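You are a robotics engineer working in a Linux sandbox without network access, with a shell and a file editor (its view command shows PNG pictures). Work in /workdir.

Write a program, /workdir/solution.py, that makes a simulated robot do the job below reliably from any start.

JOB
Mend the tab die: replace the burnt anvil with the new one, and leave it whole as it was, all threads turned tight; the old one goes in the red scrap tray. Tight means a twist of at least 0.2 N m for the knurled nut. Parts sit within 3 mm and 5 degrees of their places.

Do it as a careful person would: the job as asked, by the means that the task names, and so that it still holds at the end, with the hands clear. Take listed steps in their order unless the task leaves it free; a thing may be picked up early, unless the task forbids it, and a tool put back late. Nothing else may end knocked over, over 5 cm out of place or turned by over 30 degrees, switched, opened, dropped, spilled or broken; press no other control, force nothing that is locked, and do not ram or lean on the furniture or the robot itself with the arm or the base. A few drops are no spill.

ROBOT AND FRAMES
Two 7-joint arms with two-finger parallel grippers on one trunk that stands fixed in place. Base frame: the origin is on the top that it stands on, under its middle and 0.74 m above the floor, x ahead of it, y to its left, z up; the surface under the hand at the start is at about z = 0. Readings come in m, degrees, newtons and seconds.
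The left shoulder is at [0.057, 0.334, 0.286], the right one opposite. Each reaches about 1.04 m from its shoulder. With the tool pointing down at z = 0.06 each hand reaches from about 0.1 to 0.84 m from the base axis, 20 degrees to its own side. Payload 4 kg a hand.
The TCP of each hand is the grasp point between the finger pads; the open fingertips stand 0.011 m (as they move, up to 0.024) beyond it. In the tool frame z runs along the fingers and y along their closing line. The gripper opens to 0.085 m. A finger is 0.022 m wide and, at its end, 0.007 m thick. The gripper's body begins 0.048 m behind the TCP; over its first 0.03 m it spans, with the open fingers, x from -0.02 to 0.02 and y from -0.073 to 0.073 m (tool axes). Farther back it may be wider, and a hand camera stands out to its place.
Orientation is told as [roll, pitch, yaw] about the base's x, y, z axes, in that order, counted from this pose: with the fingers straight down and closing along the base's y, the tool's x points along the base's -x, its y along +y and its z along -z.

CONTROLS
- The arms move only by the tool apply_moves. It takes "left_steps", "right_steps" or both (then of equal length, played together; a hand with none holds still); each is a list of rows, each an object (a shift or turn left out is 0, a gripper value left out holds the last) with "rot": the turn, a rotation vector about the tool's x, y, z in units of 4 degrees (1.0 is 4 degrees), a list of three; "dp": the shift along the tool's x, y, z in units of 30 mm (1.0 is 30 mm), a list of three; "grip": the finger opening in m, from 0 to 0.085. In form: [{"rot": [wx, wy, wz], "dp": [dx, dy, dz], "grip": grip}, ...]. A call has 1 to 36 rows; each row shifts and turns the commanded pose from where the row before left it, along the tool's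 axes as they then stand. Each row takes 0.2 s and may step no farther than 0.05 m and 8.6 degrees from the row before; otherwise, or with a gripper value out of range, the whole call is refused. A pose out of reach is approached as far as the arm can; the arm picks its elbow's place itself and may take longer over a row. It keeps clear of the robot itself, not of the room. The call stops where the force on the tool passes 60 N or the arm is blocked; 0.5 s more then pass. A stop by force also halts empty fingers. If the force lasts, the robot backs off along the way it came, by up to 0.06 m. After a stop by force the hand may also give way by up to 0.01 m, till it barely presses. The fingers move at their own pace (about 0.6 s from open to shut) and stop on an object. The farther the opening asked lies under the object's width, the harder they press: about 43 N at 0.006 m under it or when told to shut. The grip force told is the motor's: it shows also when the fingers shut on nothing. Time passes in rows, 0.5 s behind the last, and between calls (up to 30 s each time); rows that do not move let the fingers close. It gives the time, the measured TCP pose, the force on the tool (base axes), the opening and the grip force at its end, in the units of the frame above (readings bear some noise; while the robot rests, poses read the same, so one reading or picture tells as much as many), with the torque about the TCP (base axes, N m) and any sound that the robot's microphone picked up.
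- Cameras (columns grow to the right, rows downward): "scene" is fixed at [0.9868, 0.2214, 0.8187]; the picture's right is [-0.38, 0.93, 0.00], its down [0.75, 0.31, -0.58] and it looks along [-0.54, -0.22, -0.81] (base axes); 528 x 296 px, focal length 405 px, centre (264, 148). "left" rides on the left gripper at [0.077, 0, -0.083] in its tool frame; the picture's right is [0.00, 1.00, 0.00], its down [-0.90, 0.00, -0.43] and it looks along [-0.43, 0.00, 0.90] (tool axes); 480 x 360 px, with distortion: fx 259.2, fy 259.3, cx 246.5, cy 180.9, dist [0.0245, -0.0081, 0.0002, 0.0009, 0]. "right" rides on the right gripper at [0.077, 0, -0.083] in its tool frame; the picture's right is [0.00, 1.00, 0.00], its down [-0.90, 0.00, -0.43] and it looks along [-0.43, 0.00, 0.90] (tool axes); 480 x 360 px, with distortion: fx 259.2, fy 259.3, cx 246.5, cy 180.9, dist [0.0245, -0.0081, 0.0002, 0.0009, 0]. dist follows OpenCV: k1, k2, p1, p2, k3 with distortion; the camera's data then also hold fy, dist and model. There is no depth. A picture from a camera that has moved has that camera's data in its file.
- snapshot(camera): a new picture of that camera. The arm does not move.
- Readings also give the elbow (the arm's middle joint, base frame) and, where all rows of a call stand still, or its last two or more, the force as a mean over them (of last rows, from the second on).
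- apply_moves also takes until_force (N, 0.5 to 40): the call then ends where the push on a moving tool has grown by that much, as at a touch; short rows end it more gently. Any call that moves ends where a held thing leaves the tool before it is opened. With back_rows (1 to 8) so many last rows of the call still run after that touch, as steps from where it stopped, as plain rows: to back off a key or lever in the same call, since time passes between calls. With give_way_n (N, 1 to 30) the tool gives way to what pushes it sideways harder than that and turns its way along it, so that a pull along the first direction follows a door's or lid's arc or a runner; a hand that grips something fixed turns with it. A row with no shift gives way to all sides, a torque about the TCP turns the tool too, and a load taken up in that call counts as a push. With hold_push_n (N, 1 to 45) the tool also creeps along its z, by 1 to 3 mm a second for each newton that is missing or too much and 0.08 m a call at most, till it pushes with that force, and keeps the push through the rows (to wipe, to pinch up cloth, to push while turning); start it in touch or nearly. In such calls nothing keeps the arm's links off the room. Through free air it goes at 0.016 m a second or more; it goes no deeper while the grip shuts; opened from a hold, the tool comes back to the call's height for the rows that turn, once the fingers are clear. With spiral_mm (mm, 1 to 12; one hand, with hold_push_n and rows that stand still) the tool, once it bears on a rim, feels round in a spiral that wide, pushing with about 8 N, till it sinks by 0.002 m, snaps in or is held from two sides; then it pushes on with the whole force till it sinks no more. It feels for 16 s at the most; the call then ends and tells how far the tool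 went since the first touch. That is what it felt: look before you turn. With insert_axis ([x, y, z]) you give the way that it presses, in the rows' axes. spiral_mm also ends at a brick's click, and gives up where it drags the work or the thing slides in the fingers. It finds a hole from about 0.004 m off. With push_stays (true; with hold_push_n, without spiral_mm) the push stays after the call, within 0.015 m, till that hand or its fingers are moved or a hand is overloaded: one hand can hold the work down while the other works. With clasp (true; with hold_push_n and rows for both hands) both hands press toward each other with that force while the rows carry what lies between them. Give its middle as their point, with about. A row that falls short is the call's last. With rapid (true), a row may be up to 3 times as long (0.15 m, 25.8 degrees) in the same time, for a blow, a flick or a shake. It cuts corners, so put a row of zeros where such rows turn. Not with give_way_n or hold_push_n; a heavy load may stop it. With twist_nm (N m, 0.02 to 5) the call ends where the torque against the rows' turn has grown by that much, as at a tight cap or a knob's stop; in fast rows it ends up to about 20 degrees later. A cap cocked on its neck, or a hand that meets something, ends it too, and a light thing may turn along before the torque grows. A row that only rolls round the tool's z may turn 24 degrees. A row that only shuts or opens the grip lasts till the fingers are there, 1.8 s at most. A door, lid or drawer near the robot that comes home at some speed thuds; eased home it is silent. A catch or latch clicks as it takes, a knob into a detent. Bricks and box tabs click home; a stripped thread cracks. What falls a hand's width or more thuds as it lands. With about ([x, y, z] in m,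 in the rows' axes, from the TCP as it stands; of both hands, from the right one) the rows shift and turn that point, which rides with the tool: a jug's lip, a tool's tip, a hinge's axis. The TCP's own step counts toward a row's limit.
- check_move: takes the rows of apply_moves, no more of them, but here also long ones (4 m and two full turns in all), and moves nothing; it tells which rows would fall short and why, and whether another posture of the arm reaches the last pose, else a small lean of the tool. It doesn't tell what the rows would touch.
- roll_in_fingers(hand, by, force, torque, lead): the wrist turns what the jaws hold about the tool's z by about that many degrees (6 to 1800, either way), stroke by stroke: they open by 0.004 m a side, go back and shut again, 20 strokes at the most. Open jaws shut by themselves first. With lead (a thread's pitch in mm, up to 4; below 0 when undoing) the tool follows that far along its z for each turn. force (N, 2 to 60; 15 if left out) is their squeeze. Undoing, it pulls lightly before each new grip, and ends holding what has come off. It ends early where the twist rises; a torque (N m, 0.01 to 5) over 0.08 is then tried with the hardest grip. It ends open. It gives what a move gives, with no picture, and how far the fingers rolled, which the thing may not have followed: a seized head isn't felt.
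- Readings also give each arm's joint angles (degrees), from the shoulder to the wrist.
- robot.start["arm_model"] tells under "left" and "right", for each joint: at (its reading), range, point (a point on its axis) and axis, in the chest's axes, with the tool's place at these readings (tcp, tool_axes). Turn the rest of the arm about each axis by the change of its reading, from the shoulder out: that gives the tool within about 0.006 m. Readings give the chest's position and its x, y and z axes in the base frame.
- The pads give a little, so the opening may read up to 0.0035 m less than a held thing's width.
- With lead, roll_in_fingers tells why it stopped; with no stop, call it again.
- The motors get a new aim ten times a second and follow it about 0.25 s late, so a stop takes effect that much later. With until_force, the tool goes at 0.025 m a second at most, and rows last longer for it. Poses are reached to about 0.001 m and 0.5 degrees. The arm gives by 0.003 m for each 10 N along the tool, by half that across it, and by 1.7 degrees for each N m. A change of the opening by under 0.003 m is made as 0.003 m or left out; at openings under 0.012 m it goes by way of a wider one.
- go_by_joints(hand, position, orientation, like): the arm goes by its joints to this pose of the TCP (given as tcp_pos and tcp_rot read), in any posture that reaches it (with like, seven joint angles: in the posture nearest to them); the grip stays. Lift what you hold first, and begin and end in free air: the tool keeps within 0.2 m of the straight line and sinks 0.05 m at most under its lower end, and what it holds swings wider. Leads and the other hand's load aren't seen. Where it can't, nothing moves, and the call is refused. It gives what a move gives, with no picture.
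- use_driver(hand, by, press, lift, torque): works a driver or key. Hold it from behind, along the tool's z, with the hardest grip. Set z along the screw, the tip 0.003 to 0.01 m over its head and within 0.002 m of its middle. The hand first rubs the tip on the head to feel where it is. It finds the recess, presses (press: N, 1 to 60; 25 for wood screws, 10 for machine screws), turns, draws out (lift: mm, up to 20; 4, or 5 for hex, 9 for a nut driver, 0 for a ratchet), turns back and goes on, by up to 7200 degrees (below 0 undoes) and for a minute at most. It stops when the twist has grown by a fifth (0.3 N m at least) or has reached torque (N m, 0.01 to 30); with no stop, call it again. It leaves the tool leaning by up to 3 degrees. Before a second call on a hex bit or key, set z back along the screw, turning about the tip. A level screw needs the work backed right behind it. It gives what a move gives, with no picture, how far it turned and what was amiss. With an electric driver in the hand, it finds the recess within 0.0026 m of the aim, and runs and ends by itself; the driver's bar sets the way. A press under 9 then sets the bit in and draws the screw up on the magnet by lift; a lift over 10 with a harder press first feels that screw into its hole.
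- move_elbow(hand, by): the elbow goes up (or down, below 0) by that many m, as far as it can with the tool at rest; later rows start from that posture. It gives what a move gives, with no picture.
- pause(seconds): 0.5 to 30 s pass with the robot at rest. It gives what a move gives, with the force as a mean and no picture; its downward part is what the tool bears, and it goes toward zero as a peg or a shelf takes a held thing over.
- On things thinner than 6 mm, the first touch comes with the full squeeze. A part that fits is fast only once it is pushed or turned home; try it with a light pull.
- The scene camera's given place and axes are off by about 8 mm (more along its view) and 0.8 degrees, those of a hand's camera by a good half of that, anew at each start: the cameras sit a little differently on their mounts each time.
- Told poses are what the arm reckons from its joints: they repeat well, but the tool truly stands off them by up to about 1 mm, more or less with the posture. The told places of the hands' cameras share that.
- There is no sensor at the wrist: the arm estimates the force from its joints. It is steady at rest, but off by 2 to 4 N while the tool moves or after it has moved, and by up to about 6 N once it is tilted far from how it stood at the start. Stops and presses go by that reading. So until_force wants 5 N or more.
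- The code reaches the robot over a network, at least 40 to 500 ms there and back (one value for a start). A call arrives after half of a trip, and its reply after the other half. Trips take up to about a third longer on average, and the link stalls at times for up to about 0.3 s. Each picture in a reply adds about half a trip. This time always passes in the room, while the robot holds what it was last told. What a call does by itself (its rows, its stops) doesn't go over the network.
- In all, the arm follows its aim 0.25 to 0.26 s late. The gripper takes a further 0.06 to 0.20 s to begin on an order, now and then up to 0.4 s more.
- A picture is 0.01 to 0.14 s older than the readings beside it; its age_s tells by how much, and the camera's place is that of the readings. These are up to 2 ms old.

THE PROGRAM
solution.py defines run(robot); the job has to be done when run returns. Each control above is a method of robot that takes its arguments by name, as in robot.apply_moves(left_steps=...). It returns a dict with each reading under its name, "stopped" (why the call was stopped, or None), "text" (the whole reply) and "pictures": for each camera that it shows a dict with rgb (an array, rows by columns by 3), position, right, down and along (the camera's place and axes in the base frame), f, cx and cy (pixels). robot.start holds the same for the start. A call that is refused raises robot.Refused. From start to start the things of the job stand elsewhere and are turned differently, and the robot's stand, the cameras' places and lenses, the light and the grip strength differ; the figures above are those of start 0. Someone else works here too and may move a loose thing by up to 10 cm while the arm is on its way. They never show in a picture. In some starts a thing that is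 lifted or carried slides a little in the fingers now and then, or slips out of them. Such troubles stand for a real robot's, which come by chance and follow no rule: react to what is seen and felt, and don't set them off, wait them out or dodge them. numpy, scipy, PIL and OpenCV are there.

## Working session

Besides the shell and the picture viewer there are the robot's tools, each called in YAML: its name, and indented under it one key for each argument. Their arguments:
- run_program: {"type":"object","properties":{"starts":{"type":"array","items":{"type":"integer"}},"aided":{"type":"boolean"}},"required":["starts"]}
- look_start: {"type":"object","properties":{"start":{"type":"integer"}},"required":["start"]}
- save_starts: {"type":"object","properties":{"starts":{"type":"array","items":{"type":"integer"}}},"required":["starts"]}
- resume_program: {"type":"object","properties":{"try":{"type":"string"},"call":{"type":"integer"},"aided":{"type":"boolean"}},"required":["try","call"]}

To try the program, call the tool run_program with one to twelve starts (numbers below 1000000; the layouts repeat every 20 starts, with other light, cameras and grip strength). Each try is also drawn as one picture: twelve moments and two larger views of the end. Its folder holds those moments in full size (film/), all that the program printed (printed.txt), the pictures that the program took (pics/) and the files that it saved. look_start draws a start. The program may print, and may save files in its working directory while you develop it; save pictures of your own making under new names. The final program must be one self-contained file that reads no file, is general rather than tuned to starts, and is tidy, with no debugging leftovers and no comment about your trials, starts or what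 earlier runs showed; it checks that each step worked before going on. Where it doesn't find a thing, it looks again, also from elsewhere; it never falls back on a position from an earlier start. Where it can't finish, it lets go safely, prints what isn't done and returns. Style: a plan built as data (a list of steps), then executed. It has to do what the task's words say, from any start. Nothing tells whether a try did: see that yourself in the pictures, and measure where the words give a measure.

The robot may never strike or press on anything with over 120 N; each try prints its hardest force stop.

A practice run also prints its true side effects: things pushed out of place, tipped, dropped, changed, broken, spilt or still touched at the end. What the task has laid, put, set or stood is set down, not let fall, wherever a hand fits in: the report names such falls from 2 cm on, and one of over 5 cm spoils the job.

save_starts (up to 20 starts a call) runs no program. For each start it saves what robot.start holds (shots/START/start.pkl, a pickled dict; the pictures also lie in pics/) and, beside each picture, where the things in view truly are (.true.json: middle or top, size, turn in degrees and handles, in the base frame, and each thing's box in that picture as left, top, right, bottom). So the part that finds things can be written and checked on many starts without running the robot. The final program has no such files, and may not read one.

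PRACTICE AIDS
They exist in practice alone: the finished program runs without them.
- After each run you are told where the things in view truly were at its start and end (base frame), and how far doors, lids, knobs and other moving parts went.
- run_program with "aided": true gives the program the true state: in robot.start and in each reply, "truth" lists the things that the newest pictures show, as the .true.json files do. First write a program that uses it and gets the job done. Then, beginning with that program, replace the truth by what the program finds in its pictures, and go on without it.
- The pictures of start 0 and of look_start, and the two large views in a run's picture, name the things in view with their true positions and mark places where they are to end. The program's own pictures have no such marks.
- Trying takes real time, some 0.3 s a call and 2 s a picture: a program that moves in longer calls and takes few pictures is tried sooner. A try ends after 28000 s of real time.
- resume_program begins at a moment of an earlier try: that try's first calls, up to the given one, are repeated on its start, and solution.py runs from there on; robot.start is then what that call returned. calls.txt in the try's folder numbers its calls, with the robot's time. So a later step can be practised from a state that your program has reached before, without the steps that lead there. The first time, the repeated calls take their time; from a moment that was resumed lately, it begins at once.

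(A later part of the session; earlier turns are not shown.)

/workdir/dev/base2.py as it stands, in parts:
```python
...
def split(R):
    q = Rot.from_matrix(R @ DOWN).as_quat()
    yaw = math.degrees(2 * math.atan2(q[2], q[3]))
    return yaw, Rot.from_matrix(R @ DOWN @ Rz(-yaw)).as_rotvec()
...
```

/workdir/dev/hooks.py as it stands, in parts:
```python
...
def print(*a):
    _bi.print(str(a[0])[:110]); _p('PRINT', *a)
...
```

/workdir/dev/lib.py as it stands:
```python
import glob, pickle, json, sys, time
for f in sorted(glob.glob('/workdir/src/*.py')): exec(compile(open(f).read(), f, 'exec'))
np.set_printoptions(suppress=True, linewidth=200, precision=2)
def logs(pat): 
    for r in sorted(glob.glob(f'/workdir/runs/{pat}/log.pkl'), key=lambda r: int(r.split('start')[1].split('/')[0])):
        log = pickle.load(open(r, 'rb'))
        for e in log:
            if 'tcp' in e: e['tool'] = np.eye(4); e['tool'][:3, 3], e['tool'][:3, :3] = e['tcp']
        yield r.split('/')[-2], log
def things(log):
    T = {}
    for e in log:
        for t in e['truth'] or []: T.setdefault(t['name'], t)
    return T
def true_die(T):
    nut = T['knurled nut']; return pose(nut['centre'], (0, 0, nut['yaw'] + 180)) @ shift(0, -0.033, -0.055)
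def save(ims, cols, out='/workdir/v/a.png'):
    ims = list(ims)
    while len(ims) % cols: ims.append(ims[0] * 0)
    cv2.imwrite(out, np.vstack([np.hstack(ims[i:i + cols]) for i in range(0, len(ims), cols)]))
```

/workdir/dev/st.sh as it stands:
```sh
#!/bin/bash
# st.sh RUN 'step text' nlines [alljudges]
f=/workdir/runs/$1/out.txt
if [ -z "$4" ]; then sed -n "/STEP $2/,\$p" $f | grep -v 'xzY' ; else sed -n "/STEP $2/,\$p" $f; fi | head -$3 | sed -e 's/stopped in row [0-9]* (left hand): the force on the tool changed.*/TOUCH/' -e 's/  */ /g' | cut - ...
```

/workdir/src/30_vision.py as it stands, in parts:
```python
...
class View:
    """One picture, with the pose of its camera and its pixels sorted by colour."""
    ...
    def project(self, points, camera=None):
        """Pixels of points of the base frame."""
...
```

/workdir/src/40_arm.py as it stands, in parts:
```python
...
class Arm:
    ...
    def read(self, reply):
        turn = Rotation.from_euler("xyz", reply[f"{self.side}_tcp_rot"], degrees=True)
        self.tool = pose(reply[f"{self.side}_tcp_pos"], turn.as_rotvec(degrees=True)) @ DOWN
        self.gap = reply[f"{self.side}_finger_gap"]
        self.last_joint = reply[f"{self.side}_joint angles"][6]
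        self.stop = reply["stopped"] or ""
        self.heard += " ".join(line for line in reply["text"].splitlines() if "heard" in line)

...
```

```bash
cd /workdir; cat > dev/track.py <<'EOF'
exec(open('/workdir/dev/lib.py').read())
for run, log in logs(sys.argv[1]):
    last = None
    for i, e in enumerate(log):
        t = next((t for t in e['truth'] or [] if t['name'] == sys.argv[2]), None)
        if t is None: continue
        s = f"{np.array(t['centre'])*1000} yaw {t['yaw']} tilt {t['tilt']}"
        if s != last: print(i, e['tag'][:22], s, 'HELD' if e['held'] else '')
        last = s
EOF
python dev/track.py 018_start1 'keeper plate'; python dev/track.py 018_start3 'keeper plate';  python dev/track.py 018_start3 'knurled nut'; dev/st.sh 018_start1 'put back the keeper' 32 | tail -29
```

```text
0 find the die [500.  91.  44.] yaw -180.0 tilt 0 
26 take off the keeper pl [350. 151.  29.] yaw -180.0 tilt 0 HELD
27 tell the burnt anvil f [349. 150.   4.] yaw -180.0 tilt 0 
52 put back the keeper pl [501.  90.  80.] yaw 0.0 tilt 180 HELD
53 put back the keeper pl [501.  90.  44.] yaw 0.0 tilt 180 
60 turn the knurled nut t [500.  90.  44.] yaw 0.0 tilt 180 
0 find the die [550.  91.  44.] yaw -180.0 tilt 0 
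19 undo the knurled nut [550.  90.  44.] yaw -180.0 tilt 0 HELD
42 put back the keeper pl [714. 181.  29.] yaw -135.0 tilt 179 HELD
45 put back the keeper pl [550.  90.  81.] yaw 0.0 tilt 180 HELD
46 put back the keeper pl [550.  91.  44.] yaw 0.0 tilt 180 
57 turn the knurled nut t [549.  91.  44.] yaw 0.0 tilt 180 
66 turn the knurled nut t [550.  91.  44.] yaw 1.0 tilt 180 HELD
0 find the die [550. 108.  55.] yaw -180.0 tilt 0 
19 undo the knurled nut [415. 150.  30.] yaw -133.0 tilt 0 HELD
20 take off the keeper pl [415. 149.   7.] yaw -134.0 tilt 0 
55 turn the knurled nut t [550. 108.  84.] yaw -55.0 tilt 180 HELD
56 turn the knurled nut t [550. 108.  55.] yaw -54.0 tilt 179 HELD
57 turn the knurled nut t [550. 108.  55.] yaw -123.0 tilt 180 
61 turn the knurled nut t [550. 107.  55.] yaw 94.0 tilt 180 
66 turn the knurled nut t [419. 181.  37.] yaw -97.0 tilt 92 HELD
67 turn the knurled nut t [420. 185.  13.] yaw -91.0 tilt 90 
 judge keeper plate xyZ n=1 0.90 moved 1.3 0.2 err [0.7 0.3 0. ] yaw 0.3 tilt 0.0/0
 #162 apply [349.5 149.9 29.1] [ 0.1 0. -179.5] F [0.7 0.3 0.3] gap 0.0773 
 #163 picture 43
 judge keeper plate xyZ n=1 0.90 moved 0.4 0.1 err [0.5 0.6 0. ] yaw 0.4 tilt 0.0/0
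 #164 apply [349.6 149.8 29.3] [ 0.1 0.1 -179.5] F [0.7 0.4 0.3] gap 0.0773 
 #165 apply {'until_force': 10} [349.3 150. 20. ] [ 0.1 0.1 -179.5] F [ 1.6 0. -0.7] gap 0.0773 
 FEEL left 0.0
 #166 apply [349.1 150. 20.1] [ 0.1 0.1 -179.5] F [ 1.3 0.1 -0.6] gap 0.0612 
 #167 apply [349.1 149.9 40.3] [ 0.1 0.1 -179.5] F [ 1. -0.3 -1.4] gap 0.0612 
 #168 apply [440.2 114.1 130.7] [ 0.2 -0.1 -179.5] F [ 1.3 -0.2 0.8] gap 0.0 stopped in row 11 (left hand): the held thing left the tool; the commanded pose is now the heard: thud
PRINT put back the keeper plate: the keeper plate slipped out of the fingers
 #169 apply [440.2 114.1 130.7] [ 0.2 -0.1 -179.5] F [ 2.1 -0.7 0.5] gap 0.012 
 #170 apply [440. 114.1 160.7] [ 0.2 -0.1 -179.5] F [ 2.7 -0.6 -0.9] gap 0.012 
 #171 apply [440.2 114. 129.2] [ -0.1 0. -179.5] F [2. 0.1 0.3] gap 0.0847 
 #172 picture 44
 #173 apply [439.4 113.3 123.9] [-0.1 0. 87.1] F [2.5 0.6 1.7] gap 0.0847 
 #174 picture 45
 #175 apply [438.9 113.9 124.2] [ -0.1 -0.2 -122.8] F [ 0.8 -0.6 0.3] gap 0.0847 
 #176 picture 46
 #177 apply [335.2 105.6 123.1] [ -0.3 0.1 171.3] F [2.9 0.1 0.5] gap 0.0847 
 #178 picture 47
 #179 apply [335.1 106.6 124.3] [ 0.2 0.3 77.9] F [ 1.1 0.8 -0.5] gap 0.0847 
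 #180 picture 48
 #181 apply [334.7 106.5 124.7] [ 0. 0.1 -132.4] F [1.3 0. 1.5] gap 0.0847 
 #182 picture 49
 judge keeper plate xyZ n=3 0.88 moved 0.2 0.2 
 judge keeper plate xyZ n=3 0.76 moved 0.2 0.3 
 judge keeper plate xyzXYZ n=3 0.88 moved 0.2 0.2 
 #183 apply [336.2 105.8 123.4] [ -0.1 0.1 -142.7] F [ 0.6 -0.9 -0.8] gap 0.0847 
```

```bash
cd /workdir && cat > dev/part.py <<'EOF'
exec(open('/workdir/dev/lib.py').read())
# part.py name half scale cols run:i,i,i ...
name, half, sc, cols = sys.argv[1], int(sys.argv[2]), float(sys.argv[3]), int(sys.argv[4]); ims = []
for a in sys.argv[5:]:
    run, idx = a.split(':'); log = next(logs(run))[1]
    for i in map(int, idx.split(',')):
        e = log[i]; v = View(e['pic'], e['gap'], e['mount'], e['tint'])
        t = next((t for l in log[i::-1] for t in l['truth'] or [] if t['name'] == name))
        c = v.project(np.array(t['centre'])).astype(int)
        im = np.pad(e['pic']['rgb'], ((400, 400), (400, 400), (0, 0)))[c[1] + 400 - half:c[1] + 400 + half, c[0] + 400 - half:c[0] + 400 + half]
        im = cv2.resize(im[::-1, ::-1, ::-1].copy(), None, fx=sc, fy=sc, interpolation=cv2.INTER_CUBIC)
        cv2.putText(im, f"{run[4:]} {i} t{t['tilt']}", (5, 15), 0, 0.5, (0, 255, 255), 1); ims.append(im)
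save(ims, cols)
EOF
python dev/part.py 'keeper plate' 80 3 3 018_start1:43,51,49 018_start3:24,41,44; cp v/a.png v/b.png; python dev/part.py 'knurled nut' 40 4.5 4 018_start3:49,50,53,54,57,58,17,18
```

```text
(no output)
```

View /workdir/v/b.png

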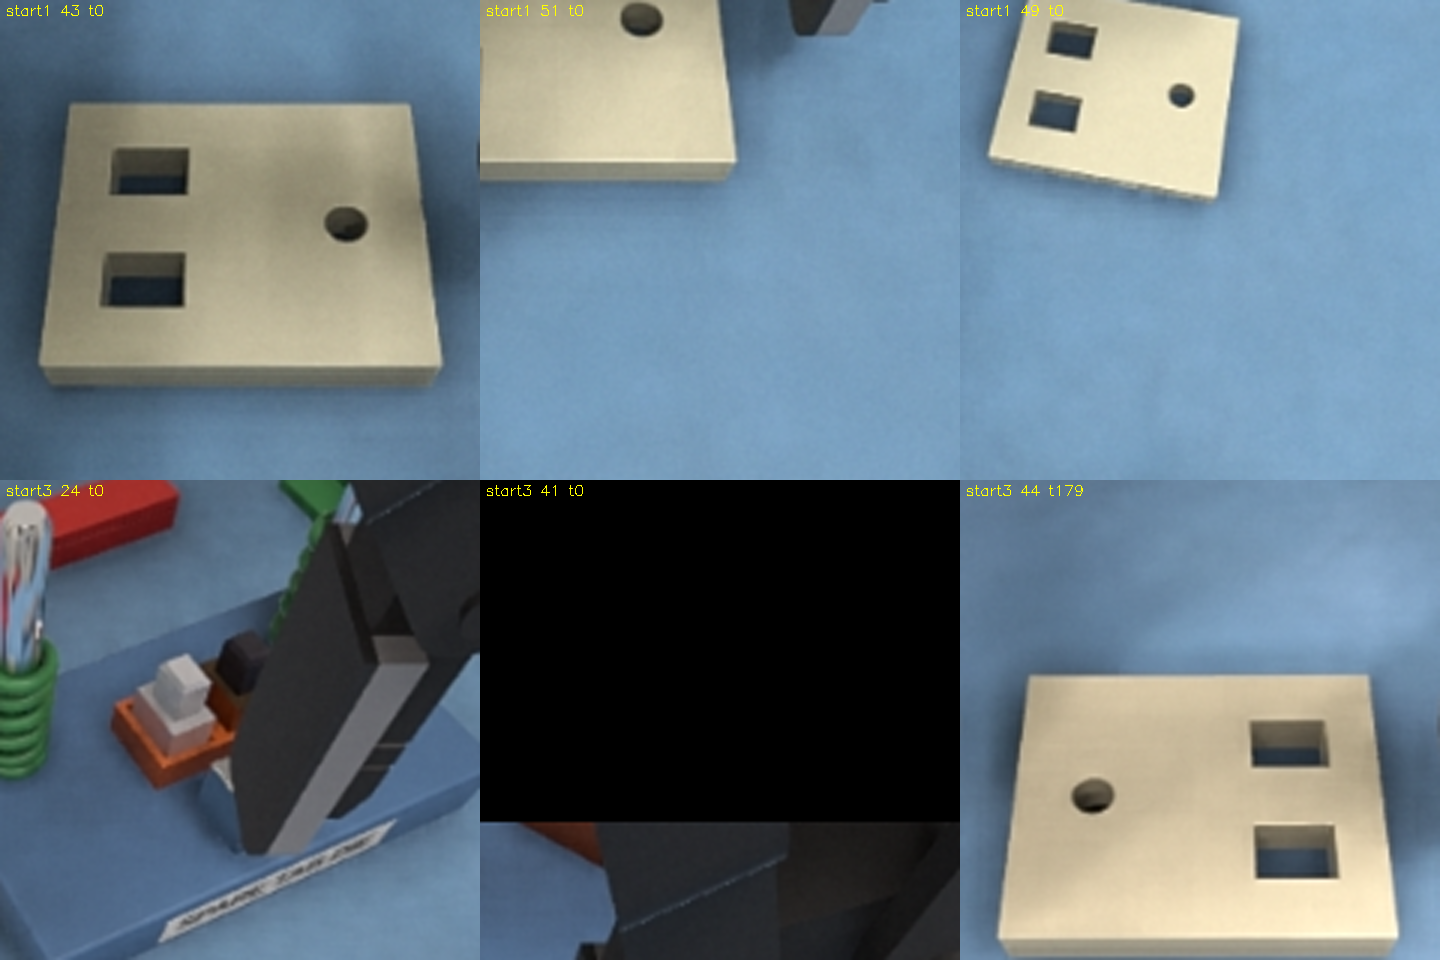

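View /workdir/v/a.png

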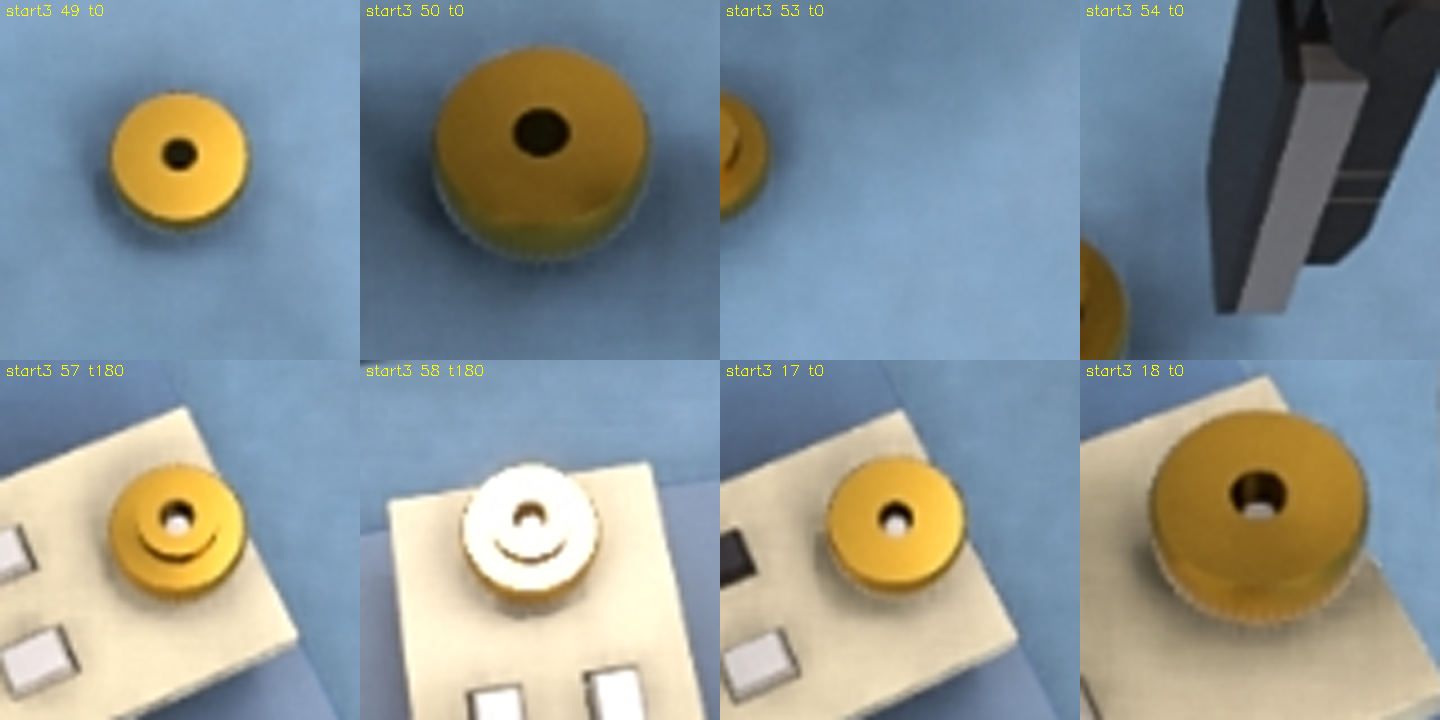

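```bash
cd /workdir; wc -l src/*.py dev/*.py; cat src/10_base.py src/20_shapes.py
```

```text
    84 src/10_base.py
   164 src/20_shapes.py
   362 src/30_vision.py
   147 src/40_arm.py
   103 src/50_bench.py
    64 src/55_grasps.py
   550 src/60_job.py
    44 src/70_plan.py
    66 dev/base.py
    76 dev/base2.py
    12 dev/crop.py
     9 dev/ed.py
    42 dev/exp1.py
    82 dev/fit1.py
    66 dev/geo.py
    61 dev/hooks.py
    20 dev/lib.py
    14 dev/mont.py
     9 dev/ms.py
    13 dev/part.py
    11 dev/showlog.py
    21 dev/slides.py
    18 dev/t1.py
    26 dev/t2.py
    24 dev/t3.py
    24 dev/t4.py
     9 dev/track.py
    28 dev/util.py
  2149 total
import dataclasses
import functools
import itertools
import math

import cv2
import numpy as np
from scipy.optimize import least_squares
from scipy.spatial.transform import Rotation

MM = 0.001
UP = np.array([0.0, 0.0, 1.0])


class Trouble(Exception):
    """A step cannot be completed."""


# ---------------------------------------------------------------------------
# Poses: 4x4 matrices, lengths in metres, angles in degrees
# ---------------------------------------------------------------------------

def pose(xyz=(0, 0, 0), turn=(0, 0, 0)):
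    """A pose from a position and a rotation vector."""
    matrix = np.eye(4)
    matrix[:3, :3] = cv2.Rodrigues(np.radians(np.asarray(turn, float)))[0]
    matrix[:3, 3] = xyz
    return matrix


def shift(x=0.0, y=0.0, z=0.0):
    return pose((x, y, z))


def spin(x=0.0, y=0.0, z=0.0):
    return pose(turn=(x, y, z))


def inverse(matrix):
    result = np.eye(4)
    result[:3, :3] = matrix[:3, :3].T
    result[:3, 3] = -matrix[:3, :3].T @ matrix[:3, 3]
    return result


def transform(matrix, points):
    return np.asarray(points, float) @ matrix[:3, :3].T + matrix[:3, 3]


def place_of(matrix):
    return matrix[:3, 3].copy()


def turn_of(matrix):
    return Rotation.from_matrix(matrix[:3, :3]).as_rotvec(degrees=True)


def yaw_of(matrix):
    return math.degrees(math.atan2(matrix[1, 0], matrix[0, 0]))


def tilt_of(matrix):
    return math.degrees(math.acos(np.clip(matrix[2, 2], -1, 1)))


def norm(vector):
    return float(np.linalg.norm(vector))


def unit(vectors):
    return vectors / np.maximum(np.linalg.norm(vectors, axis=-1, keepdims=True), 1e-12)


def wrap(angle):
    return (angle + 180) % 360 - 180


def apart(a, b):
    """Distance and angle between two poses."""
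    return norm(a[:3, 3] - b[:3, 3]), norm(turn_of(inverse(a) @ b))


DOWN = spin(y=180)
STANCES = (spin(), spin(x=90), spin(y=90), spin(x=-90), spin(y=-90), spin(x=180))


# ---------------------------------------------------------------------------
# Shapes of the die, its parts and the hand (sizes in mm)
# ---------------------------------------------------------------------------

class Shape:
    """Boxes (x0, x1, y0, y1, z0, z1) and upright rods (x, y, radius, z0, z1).

    Slots (x0, x1, y0, y1, z) and rings (x, y, radius, z) are outlines on a top face; a ring
    at height 0 is on the underside. The first box or rod is the body.
    """

    def __init__(self, boxes=(), rods=(), slots=(), rings=()):
        self.boxes = np.reshape(boxes, (-1, 3, 2)) * MM
        self.rods = np.reshape(rods, (-1, 5)) * MM
        self.solids = [np.array(list(itertools.product(*box))) for box in self.boxes]
        self.solids += [np.vstack([[x, y, z] + r * circle(24) for z in (z0, z1)])
                        for x, y, r, z0, z1 in self.rods]
        self.corners = np.vstack(self.solids)
        self.middle = self.solids[0].mean(0)

        edges = [np.zeros((0, 12))]
        for box in self.boxes:
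            edges += box_edges(box)
        for x0, x1, y0, y1, z in np.reshape(slots, (-1, 5)) * MM:
            corners = np.array([[x0, y0, z], [x1, y0, z], [x1, y1, z], [x0, y1, z]])
            edges += [line_edge(a, b, UP, UP) for a, b in zip(corners, np.roll(corners, 1, 0))]
        for x, y, r, z in np.reshape(rings, (-1, 4)) * MM:
            out = circle(max(16, int(4 * r / MM)))
            face = np.broadcast_to(UP if z else -UP, out.shape)
            edges.append(np.hstack([[x, y, z] + r * out, np.cross(UP, out), face, face]))
        self.points, self.tangents, self.face_a, self.face_b = np.hsplit(np.vstack(edges), 4)

    def hides(self, points, eye, grow=-0.3 * MM):
        """Which of the points the shape hides from the eye (all in its own frame)."""
        ray = eye - points
        ray[np.abs(ray) < 1e-9] = 1e-9
        hidden = np.zeros(len(points), bool)
        for box in self.boxes:
            ends = np.stack([(box[:, 0] - grow - points) / ray, (box[:, 1] + grow - points) / ray])
            hidden |= np.maximum(ends.min(0).max(1), 0) < np.minimum(ends.max(0).min(1), 1)
        for x, y, r, z0, z1 in self.rods:
            offset, flat = points[:, :2] - [x, y], ray[:, :2]
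            a, b = (flat * flat).sum(1), (offset * flat).sum(1)
            root = np.sqrt(np.maximum(b * b - a * ((offset * offset).sum(1) - (r + grow) ** 2), 0))
            ends = (np.array([[z0 - grow], [z1 + grow]]) - points[:, 2]) / ray[:, 2]
            enter = np.maximum((-b - root) / a, ends.min(0))
            leave = np.minimum((-b + root) / a, ends.max(0))
            hidden |= np.maximum(enter, 0) < np.minimum(leave, 1)
        return hidden

    @functools.lru_cache(maxsize=None)
    def skin(self, spacing=4 * MM):
        """Points spread over the surface."""
        def steps(low, high):
            return np.linspace(low, high, 2 + int((high - low) / spacing))

        points = []
        for box in self.boxes:
            grid = np.stack(np.meshgrid(*(steps(*span) for span in box)), -1).reshape(-1, 3)
            points.append(grid[((grid == box[:, 0]) | (grid == box[:, 1])).any(1)])
        for x, y, radius, z0, z1 in self.rods:
            hoops = [(radius, z) for z in steps(z0, z1)] + list(itertools.product(steps(0, radius)[:-1], (z0, z1)))
            points += [[x, y, z] + r * circle(1 + int(2 * math.pi * r / spacing)) for r, z in hoops]
        return np.vstack(points)


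def circle(count):
    angles = np.linspace(0, 2 * math.pi, count, endpoint=False)
    return np.stack([np.cos(angles), np.sin(angles), 0 * angles], 1)


def line_edge(a, b, face_a, face_b):
    """Samples of a straight edge: point, tangent and the normals of its two faces."""
    tangent = unit(b - a)
    count = int(np.clip(norm(b - a) / (1.5 * MM), 4, 40))
    points = np.linspace(a + tangent * MM, b - tangent * MM, count)
    return np.hstack([points, np.tile(np.r_[tangent, face_a, face_b], (count, 1))])


def box_edges(box):
    axes, edges = np.eye(3), []
    for along, i, j in ((0, 1, 2), (1, 2, 0), (2, 0, 1)):
        for side_i, side_j in itertools.product((0, 1), repeat=2):
            foot = axes[i] * box[i, side_i] + axes[j] * box[j, side_j]
            a, b = foot + np.outer(box[along], axes[along])
            edges.append(line_edge(a, b, axes[i] * (2 * side_i - 1), axes[j] * (2 * side_j - 1)))
    return edges


def tip_length(gap):
    """How far the fingertips stand beyond the TCP."""
    return 0.024 - 0.013 * ((gap - 0.01) / 0.075) ** 2


@functools.lru_cache(maxsize=None)
def finger_shape(gap_mm):
    half, tip = gap_mm / 2, tip_length(gap_mm * MM) / MM
    links = [(11, half, half + 7, tip - 38, tip),
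             (11.5, half + 7, half + 13, tip - 45, tip - 6),
             (19, half + 1, half + 22, tip - 60, tip - 39),
             (20, half / 2, min(half + 45, 74), tip - 75, tip - 52),
             (20, 0, 74, -95, -55)]
    return Shape([(-x, x, *sorted((side * y0, side * y1)), z0, z1)
                  for x, y0, y1, z0, z1 in links for side in (1, -1)])


WRIST = Shape([(-40, 40, -45, 45, -140, -75), (40, 100, -48, 48, -125, -72), (-48, 48, -48, 48, -350, -140)])


def hand_points(gap):
    """Points on the fingers, the camera and the wrist, in the tool's frame."""
    return np.vstack([finger_shape(round(gap / MM)).skin(), WRIST.skin(10 * MM)])


@dataclasses.dataclass(eq=False)
class Part:
    name: str
    shape: Shape
    colour: str = "grey"
    seat: tuple = (0, 0, 0)     # where its origin sits in the die's frame
    width: float = 0            # between the fingers, which close along its y
    depth: float = 0            # the fingertips' height over its origin
    repeat: int = 360           # it looks the same after this turn about its z
    stances: tuple = STANCES[:1]    # how it is likely to lie on the table

    def handle(self, turn):
        """The tool's pose in the part's frame for setting it into the die."""
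        return shift(z=self.depth * MM + tip_length(self.width * MM)) @ spin(z=turn) @ DOWN


def anvil(name, colour):
    return Part(name, Shape([(-7, 7, -10, 10, 0, 16), (-4, 4, -6, 6, 16, 27.5)]), colour,
                width=12, depth=17.5, repeat=180, stances=STANCES[:3] + STANCES[5:])


BASE = Part("die base", Shape([(-78, 78, -42, 51, 0, 20.5), (-22, 22, -14, 14, 20.5, 32)]), "blue")
POSTS = Part("stud, pillars and clamps", Shape(
    boxes=[(-14, 14, 23.5, 44, 20.5, 39.5), (78, 100, -12, 12, 0, 5), (-100, -78, -12, 12, 0, 5)],
    rods=[(x, -18, r, 20, top) for x in (-54, 54) for r, top in ((12, 61), (6, 98.5))] + [(0, 33, 3, 40, 57)]))
BAR = Part("stop bar", Shape([(-68, 68, -11, 11, 0, 14)]),
           "red", seat=(0, -18, 89), width=22, depth=2, repeat=180)
SHOE = Part("upper shoe", Shape(
    boxes=[(-72, 72, -24, 24, 12.5, 26)],
    rods=[(x, -6, 10, 0, 13) for x in (-54, 54)] + [(x, 12, 3, 2, 13) for x in (-11, 11)],
    rings=[(x, -6, 6.3, 26) for x in (-54, 54)]),
    "grey", seat=(0, -12, 60), width=48, depth=13.5)
NUT = Part("knurled nut", Shape(
    rods=[(0, 0, 13, 0, 13)], rings=[(0, 0, r, z) for r in (12.3, 3.1) for z in (0, 14)]),
    "gold", seat=(0, 33, 48), width=26, depth=3, repeat=10)
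KEEPER = Part("keeper plate", Shape(
    boxes=[(-26, 26, -30.5, 30.5, 0, 8)],
    slots=[(x - 4.7, x + 4.7, -22.2, -8.8, 8) for x in (-11, 11)],
    rings=[(0, 17.5, 3.4, 8)]),
    "beige", seat=(0, 15.5, 40), width=61, depth=2)
NEW, SOUND, BURNT = anvil("new anvil", "grey"), anvil("sound anvil", "grey"), anvil("burnt anvil", "black")
POCKETS = ((-11, 0, 24), (11, 0, 24))
TRAY = Part("scrap tray", Shape(
    [(-50, 50, -38, 38, 0, 4)]
    + [(*sorted((side * 49, side * 55)), -42, 42, 4, 30) for side in (1, -1)]
    + [(-55, 55, *sorted((side * 37, side * 42)), 4, 30) for side in (1, -1)]),
    "red", repeat=180)
TRAY_INSIDE = Part("inside of the tray", Shape([(-47, 47, -35, 35, 4, 24)]))
```

```bash
cd /workdir; cat src/30_vision.py
```

```text
# ---------------------------------------------------------------------------
# Seeing: colour regions find a thing roughly, its edges give the exact pose.
# A "thing" is a pair of a part and its pose.
# ---------------------------------------------------------------------------

HAND_CAMERA = shift(0.0769, 0, -0.0835) @ spin(y=-25.5) @ spin(z=90)


class View:
    """One picture, with the pose of its camera and its pixels sorted by colour."""

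    def __init__(self, picture, gap=None, mount=None, table_tint=None):
        self.lens = picture
        axes = np.stack([picture[key] for key in ("right", "down", "along")], 1)
        told = pose(picture["position"], Rotation.from_matrix(axes).as_rotvec(degrees=True))
        self.told, self.camera = told, told if mount is None else told @ mount
        self.tool = told @ inverse(HAND_CAMERA)
        self.fingers = [] if gap is None else [(Part("fingers", finger_shape(round(gap / MM))), self.tool)]
        rgb = np.asarray(picture["rgb"], np.float32)
        self.image = cv2.GaussianBlur(rgb, (0, 0), 0.6)
        self.size = np.array(rgb.shape[1::-1])

        soft = cv2.GaussianBlur(rgb, (0, 0), 0.8) + 8
        tint = np.log(soft[..., :1] / soft[..., [2, 1]])
        bluish = (tint[..., 0] <= min(-0.2, np.percentile(tint[..., 0], 30)) + 0.05) & (soft[..., 2] > 60)
        self.table_tint = np.median(tint[bluish], 0) if table_tint is None else table_tint
        warm, reddish = np.moveaxis(tint - self.table_tint, 2, 0)
        table = (np.abs(warm) < 0.1) & (np.abs(reddish) < 0.07)
        self.brightness = np.median(soft[table].mean(1)) if table.sum() > 500 else 140.0
        self.light = soft.mean(2) / self.brightness
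        pale = (warm > 0.18) & (reddish > 0.05) & (reddish < 0.7) & (self.light > 0.45)
        self.colours = {"table": table & (self.light > 0.45), "red": reddish > 0.7, "pale": pale,
                        "grey": pale & (warm < 0.62), "beige": pale & (warm > 0.35) & (warm < 1.0),
                        "gold": (warm > 0.7) & (reddish > 0.05) & (reddish < 0.75),
                        "black": (self.light < 0.62) & (warm > 0.12) & (reddish > 0.05) & (reddish < 0.8),
                        "dark": (self.light < 0.5) & (reddish < 0.7)}

    def project(self, points, camera=None):
        """Pixels of points of the base frame."""
        local = transform(inverse(self.camera if camera is None else camera), points)
        x, y = (local[..., :2] / np.maximum(local[..., 2:], 5 * MM)).T
        k1, k2, p1, p2, k3 = self.lens.get("dist", np.zeros(5))
        r = np.minimum(x * x + y * y, 3)
        scale = 1 + k1 * r + k2 * r ** 2 + k3 * r ** 3
        u = x * scale + 2 * p1 * x * y + p2 * (r + 2 * x * x)
        v = y * scale + 2 * p2 * x * y + p1 * (r + 2 * y * y)
        return np.stack([self.lens["cx"] - 0.5 + self.lens["f"] * u,
                         self.lens["cy"] - 0.5 + self.lens.get("fy", self.lens["f"]) * v], -1)

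    def on_plane(self, pixel, height):
        """The point at this height that a pixel shows."""
        eye, aim = place_of(self.camera), np.array(pixel, float)
        for _ in range(3):
            ray = self.camera[:3, :3] @ np.r_[(aim - [self.lens["cx"], self.lens["cy"]]) / self.lens["f"], 1]
            point = eye + ray * (height - eye[2]) / min(ray[2], -0.05)
            aim += pixel - self.project(point)
        return point

    def outlines(self, part, where, above=-1.0):
        solids = [transform(where, solid) for solid in part.shape.solids]
        return [self.project(solid) for solid in solids
                if solid[:, 2].max() > above and transform(inverse(self.camera), solid)[:, 2].min() > 2 * MM]

    def cover(self, things, grow=0, corner=(0, 0), size=None, above=-1.0):
        """The pixels that the things take up, in the picture or in a window of it."""
        mask = np.zeros((self.size if size is None else size)[::-1], np.uint8)
        for part, where in things:
            for outline in self.outlines(part, where, above):
                hull = cv2.convexHull(np.round(np.clip(outline - corner, -9999, 9999) * 16).astype(np.int32))
                cv2.fillConvexPoly(mask, hull, 1, shift=4)
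        return (cv2.dilate(mask, disc(grow)) if grow else mask) > 0

    def area(self, things):
        """How many pixels the things take up, also beyond the picture's border."""
        return self.cover(things, 0, -self.size, 3 * self.size).sum()

    def masked(self, others, above=-1.0):
        """The pixels of the fingers and of those pieces of other things that reach above a height."""
        return self.cover(self.fingers, 4) | self.cover(others, 3, above=above)

    def lookalikes(self, part, others):
        """The pixels of the fingers and of those other things that can be mistaken for a part."""
        colours = (part.colour,) if part.colour in ("red", "gold") else ("grey", "beige", "gold", "red", "black")
        return self.masked([thing for thing in others if thing[0].colour in colours])

    def likeness(self, things, hidden, masked, search=0):
        """The best of the likenesses, and the shift in pixels at which it is found."""
        _, best, _, at = cv2.minMaxLoc(self.likenesses(things, hidden, masked, search))
        return best, np.array(at, float) - search

    def likenesses(self, things, hidden, masked, search):
        """How well the things' colours fit the picture, for each shift of up to `search` pixels.

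        The last thing is in front. Hidden pixels do not count inside the things, masked ones
        not around them. A perfect fit that is wholly in sight scores 1.
        """
        outlines = [outline for thing in things for outline in self.outlines(*thing)]
        if not outlines or np.ptp(np.vstack(outlines), axis=0).max() > 3 * self.size.max():
            return np.full((2 * search + 1,) * 2, -1, np.float32)
        low, high = np.vstack(outlines).min(0), np.vstack(outlines).max(0)
        rim = int(np.clip(0.1 * (high - low).min(), 3, 8))
        corner, size = low.astype(int) - rim - 2, (high - low).astype(int) + 2 * rim + 6
        window = functools.partial(crop, corner=corner - search, size=size + 2 * search)
        seen, open_ground, table = window(~hidden), window(~masked), window(self.colours["table"])
        groups = {colour: [thing for thing in things if thing[0].colour == colour]
                  for colour in dict.fromkeys(part.colour for part, _ in reversed(things))}
        score, taken = 0, np.zeros(size[::-1], bool)
        for colour, group in groups.items():
            inside = self.cover(group, 0, corner, size) & ~taken
            around = cv2.dilate(inside.astype(np.uint8), disc(rim)) > cv2.dilate(inside.astype(np.uint8), disc(1))
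            taken |= inside
            fitting = window(self.colours[colour])
            score += mean_under(seen * (1.3 * fitting - 0.7 * table - 0.3), inside)
            score -= mean_under(open_ground * fitting, around)
        return score / len(groups)

    def blobs(self, colour, masked):
        """Middle, area and extent of the regions of one colour."""
        mask = cv2.morphologyEx((self.colours[colour] & ~masked).astype(np.uint8), cv2.MORPH_OPEN, disc(1))
        _, _, stats, middles = cv2.connectedComponentsWithStats(mask)
        return [(middle, stat[4], stat[2:4].max()) for middle, stat in zip(middles[1:], stats[1:]) if stat[4] >= 12]

    def share(self, colour, points, masked):
        """Which share of the points that are in sight has this colour (None if too few are)."""
        u, v = np.round(self.project(points)).astype(int).T
        inside = (u >= 0) & (v >= 0) & (u < self.size[0]) & (v < self.size[1])
        u, v = u[inside], v[inside]
        seen = self.colours[colour][v, u][~masked[v, u]]
        return seen.mean() if len(seen) >= 0.15 * len(points) else None

    def edges(self, things, others, reach, colour=None):
        """The visible edge points of the things, and the nearest edge in the picture for each.

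        With a colour, only the things' outline is matched, to the border of that colour.
        """
        eye, rows = place_of(self.camera), []
        for part, where in things:
            shape = part.shape
            points, sight = transform(where, shape.points), transform(inverse(where), eye) - shape.points
            facing = [(sight * face).sum(1) > 0 for face in (shape.face_a, shape.face_b)]
            underside = np.minimum(shape.face_a @ where[2, :3], shape.face_b @ where[2, :3]) < -0.5
            row = np.c_[points, shape.tangents @ where[:3, :3].T, np.where(underside, 0.4, 1.0)]
            rows.append(row[facing[0] ^ facing[1] if colour else facing[0] | facing[1]])
        rows = np.vstack(rows)
        for part, where in [*things, *others, *self.fingers]:
            back, grow = inverse(where), 0.6 * MM if part.name == "fingers" else -0.3 * MM
            rows = rows[~part.shape.hides(transform(back, rows[:, :3]), transform(back, eye), grow)]
        pixels = self.project(rows[:, :3])
        inside = ((pixels > 3) & (pixels < self.size - 4)).all(1)
        rows, pixels = rows[inside], pixels[inside]
        normals = unit(self.project(rows[:, :3] + 0.1 * MM * rows[:, 3:6]) - pixels)[:, ::-1] * [1, -1]
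        image = self.image * (140 / self.brightness)
        if colour:
            image = cv2.GaussianBlur(self.colours[colour].astype(np.float32) * 100, (0, 0), 0.8)
        offsets, strengths = nearest_edges(image, pixels, normals, reach)
        return Edges(rows[:, :3], pixels + normals * offsets[:, None], normals,
                     rows[:, 6], np.clip((strengths - 3) / 14, 0, 1))


@dataclasses.dataclass
class Edges:
    points: np.ndarray
    pixels: np.ndarray
    normals: np.ndarray
    weights: np.ndarray
    strengths: np.ndarray

    def errors(self, pixels):
        return ((pixels - self.pixels) * self.normals).sum(1)


def disc(radius):
    return cv2.getStructuringElement(cv2.MORPH_ELLIPSE, (2 * radius + 1, 2 * radius + 1))


def crop(mask, corner, size):
    """A window of a mask, with zeros where it lies outside."""
    move = np.float32([[1, 0, -corner[0]], [0, 1, -corner[1]]])
    return cv2.warpAffine(mask.astype(np.uint8), move, tuple(map(int, size)), flags=cv2.INTER_NEAREST)


def mean_under(values, stencil):
    """The mean of the values under a stencil, for each place of the stencil."""
    stencil = (stencil / max(stencil.sum(), 1)).astype(np.float32)
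    return cv2.matchTemplate(values.astype(np.float32), stencil, cv2.TM_CCORR)


def nearest_edges(image, pixels, normals, reach):
    """Along each normal, the offset and the strength of the most likely edge."""
    if not len(pixels):
        return np.zeros(0), np.zeros(0)
    steps = np.arange(-reach - 1, reach + 1.01, 0.5)
    line = pixels[:, None] + normals[:, None] * steps[:, None]
    along = (normals[:, ::-1] * [1, -1])[:, None]
    profile = np.mean([cv2.remap(image, (line + side * along).astype(np.float32), None, cv2.INTER_CUBIC,
                                 borderMode=cv2.BORDER_REPLICATE) for side in (-1.2, 0, 1.2)], 0)
    slope = np.linalg.norm(np.atleast_3d(profile[:, 2:] - profile[:, :-2]), axis=2)
    before, here, after, steps = slope[:, :-2], slope[:, 1:-1], slope[:, 2:], steps[2:-2]
    merit = np.sqrt(here) * np.exp(-0.75 * (steps / reach) ** 2) * (here >= before) * (here >= after)
    best = np.arange(len(pixels)), merit.argmax(1)
    bend = np.minimum(before[best] - 2 * here[best] + after[best], -1e-6)
    offsets = steps[best[1]] + np.clip(0.25 * (before[best] - after[best]) / bend, -0.5, 0.5)
    return offsets, here[best] * (merit[best] > 0)


def fit(views, things, axes, reaches, others=(), frame=None, colour=None, remount=False):
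    """Move the things as one until their edges lie on those in the pictures.

    `axes` names the free shifts (xyz) and turns (XYZ) in the axes of `frame`. With `remount`,
    the camera's seat on the hand is corrected as well. Gives the moved things and the share
    of their edges that is borne out.
    """
    free = ["xyzXYZ".index(axis) for axis in axes] + list(range(6, 12)) * remount
    for reach in reaches:
        found = [view.edges(things, others, reach, colour) for view in views]
        pivot = np.eye(4) if frame is None else frame.copy()
        pivot[:3, 3] = transform(things[-1][1], things[-1][0].shape.middle)

        def changes(values):
            full = np.zeros(12)
            full[free] = values
            return pivot @ pose(full[:3] * MM, full[3:6]) @ inverse(pivot), pose(full[6:9] * MM, full[9:])

        def errors(values):
            move, mount = changes(values)
            return np.concatenate([edges.errors(view.project(transform(move, edges.points), view.camera @ mount))
                                   for view, edges in zip(views, found)])

        weights, strengths = (np.concatenate([getattr(edges, key) for edges in found])
                              for key in ("weights", "strengths"))
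        values = least_squares(lambda x: np.r_[errors(x) * weights * strengths, 0.05 * x], np.zeros(len(free)),
                               loss="cauchy", f_scale=max(0.3, reach / 5), max_nfev=10).x
        support = (weights * strengths ** 0.5) @ np.exp(-errors(values) ** 2) / max(weights.sum(), 30)
        move, mount = changes(values)
        things = [(part, move @ where) for part, where in things]
        for view in views:
            view.camera = view.camera @ mount
    return things, support


def resting(part, turn, xy, floor=0.0):
    """The pose of a part that is turned so and rests on a level floor with its middle over xy."""
    middle = transform(turn, part.shape.middle)
    lowest = transform(turn, part.shape.corners)[:, 2].min()
    return shift(xy[0] - middle[0], xy[1] - middle[1], floor - lowest) @ turn


def sightings(view, part, others, floor=0.0, company=()):
    """Likely poses of a part from its colour, as (likeness, pose), the best first.

    `company` lists things that go with the part, posed in its frame.
    """
    masked, found = view.lookalikes(part, others), []
    repeat = 360 if company else part.repeat

    def slid(where, offset):
        middle = transform(where, part.shape.middle)
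        return shift(*(view.on_plane(view.project(middle) + offset, middle[2]) - middle)) @ where

    def likeness(where, search):
        things = [(mate, where @ offset) for mate, offset in company] + [(part, where)]
        return view.likeness(things, masked, masked, search)

    for pixel, area, extent in view.blobs(part.colour, masked):
        for stance in part.stances:
            height = transform(resting(part, stance, (0, 0), floor), part.shape.middle)[2]
            xy = view.on_plane(pixel, height)[:2]
            expected = view.cover([(part, resting(part, stance, xy, floor))]).sum()
            if not 0.25 * expected < area < (8 if company else 3) * expected:
                continue
            search = int(0.15 * extent + 0.5 * abs(area ** 0.5 - expected ** 0.5)) + 2
            for yaw in range(0, repeat if stance[2, 2] ** 2 > 0.5 else 360, 10):
                where = resting(part, spin(z=yaw) @ stance, xy, floor)
                score, offset = likeness(where, search)
                found.append((score, slid(where, offset)))
    best = []
    for _, where in sorted(found, key=lambda item: -item[0])[:24]:
        tries = [resting(part, spin(z=yaw) @ where, transform(where, part.shape.middle), floor) for yaw in (-3, 0, 3)]
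        score, offset, where = max(((*likeness(where, 3), where) for where in tries), key=lambda item: item[0])
        best.append((score, slid(where, offset)))
    return sorted(best, key=lambda item: -item[0])


def all_turns(part, step):
    """Turns spread evenly, about `step` degrees apart, over all the ways that a part can lie."""
    count = int(4 * math.pi / math.radians(step) ** 2)
    tilts = np.degrees(np.arccos(np.linspace(1, -1, count)))
    return [spin(z=137.5 * index) @ spin(y=tilt) @ spin(z=yaw)
            for index, tilt in enumerate(tilts) for yaw in range(0, part.repeat, step)]


def tumbled(views, part, others, near):
    """Likely poses of a part that may lie any way up and at any height, as (likeness, pose)."""
    masks = [view.lookalikes(part, others) for view in views]
    for step, spread, spacing in ((60, (0.04, 0.04, 0.06), 0.004), (20, (0.012, 0.012, 0.012), 0.002)):
        grid = near + np.array(list(itertools.product(*(np.arange(-r, r + MM, spacing) for r in spread))))
        grid, found = grid[(grid[:, 2] > 0) & (grid[:, 2] < 0.12)], []
        shifts = [np.clip(view.project(grid) - view.project(near), -120, 120).round().astype(int) for view in views]
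        for turn in all_turns(part, step):
            centred, total = turn @ shift(*-part.shape.middle), 0
            for view, masked, pixels in zip(views, masks, shifts):
                search = int(np.abs(pixels).max())
                scores = view.likenesses([(part, shift(*near) @ centred)], masked, masked, search)
                total += scores[pixels[:, 1] + search, pixels[:, 0] + search] / len(views)
            found.append((total.max(), shift(*grid[total.argmax()]) @ centred))
        found.sort(key=lambda item: -item[0])
        if found[0][0] < 0.15:
            return []
        near = transform(found[0][1], part.shape.middle)
    return found


def seated(part, die):
    return die @ shift(*np.multiply(part.seat, MM))


def whole_die(die):
    return [(part, seated(part, die)) for part in (BASE, POSTS, KEEPER, NUT, SHOE, BAR)]


def spot_die(view):
    """The rough pose of the assembled die in one picture, with its likeness."""
    to_die = inverse(seated(BAR, np.eye(4)))
    company = [(Part(part.name, part.shape, "pale"), seated(part, to_die)) for part in (KEEPER, NUT, SHOE)]
    found = sightings(view, BAR, [], floor=BAR.seat[2] * MM, company=company)
    return (found[0][0], found[0][1] @ to_die) if found else (0.0, None)


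def calibrate(views, die):
    """The die's exact pose and the camera's true seat, from views all round the die."""
    things = whole_die(die)
    bar = fit(views, things[-1:], "xyZ", (20, 10, 5), colour="red", remount=True)[0][0][1]
    things, support = fit(views, whole_die(bar @ inverse(seated(BAR, np.eye(4)))), "xyZ", (4, 2.5, 1.5, 1.5),
                          remount=True)
    return things[0][1], inverse(views[0].told) @ views[0].camera, support


def judge(views, part, where, others, axes, reaches=(4, 2, 1.5), frame=None):
    """Fit a part from this first guess; gives its score (about 1 at best) and its pose."""
    things, support = fit(views, [(part, where)], axes, reaches, others, frame)
    top, likeness = transform(things[0][1], part.shape.corners)[:, 2].max(), []
    for view in views:
        hidden = view.masked(others, top - 3 * MM)
        in_sight = (view.cover(things) & ~hidden).sum() / max(view.area(things), 1)
        likeness.append(view.likeness(things, hidden, view.masked(others))[0] / max(in_sight, 0.3))
    return (support + np.mean(likeness)) / 2, things[0][1]


def distinct(found, part, limit):
    """The first few of the (score, pose) pairs that are not just the same pose again."""
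    kept = []
    for score, where in found:
        if len(kept) < limit and not any(same_pose(part, where, other, 6 * MM, 14) for _, other in kept):
            kept.append((score, where))
    return kept


def same_pose(part, a, b, distance, angle):
    gaps = [apart(a @ spin(z=turn), b) for turn in range(0, 360, part.repeat)]
    return any(gap[0] < distance and gap[1] < angle for gap in gaps)
```

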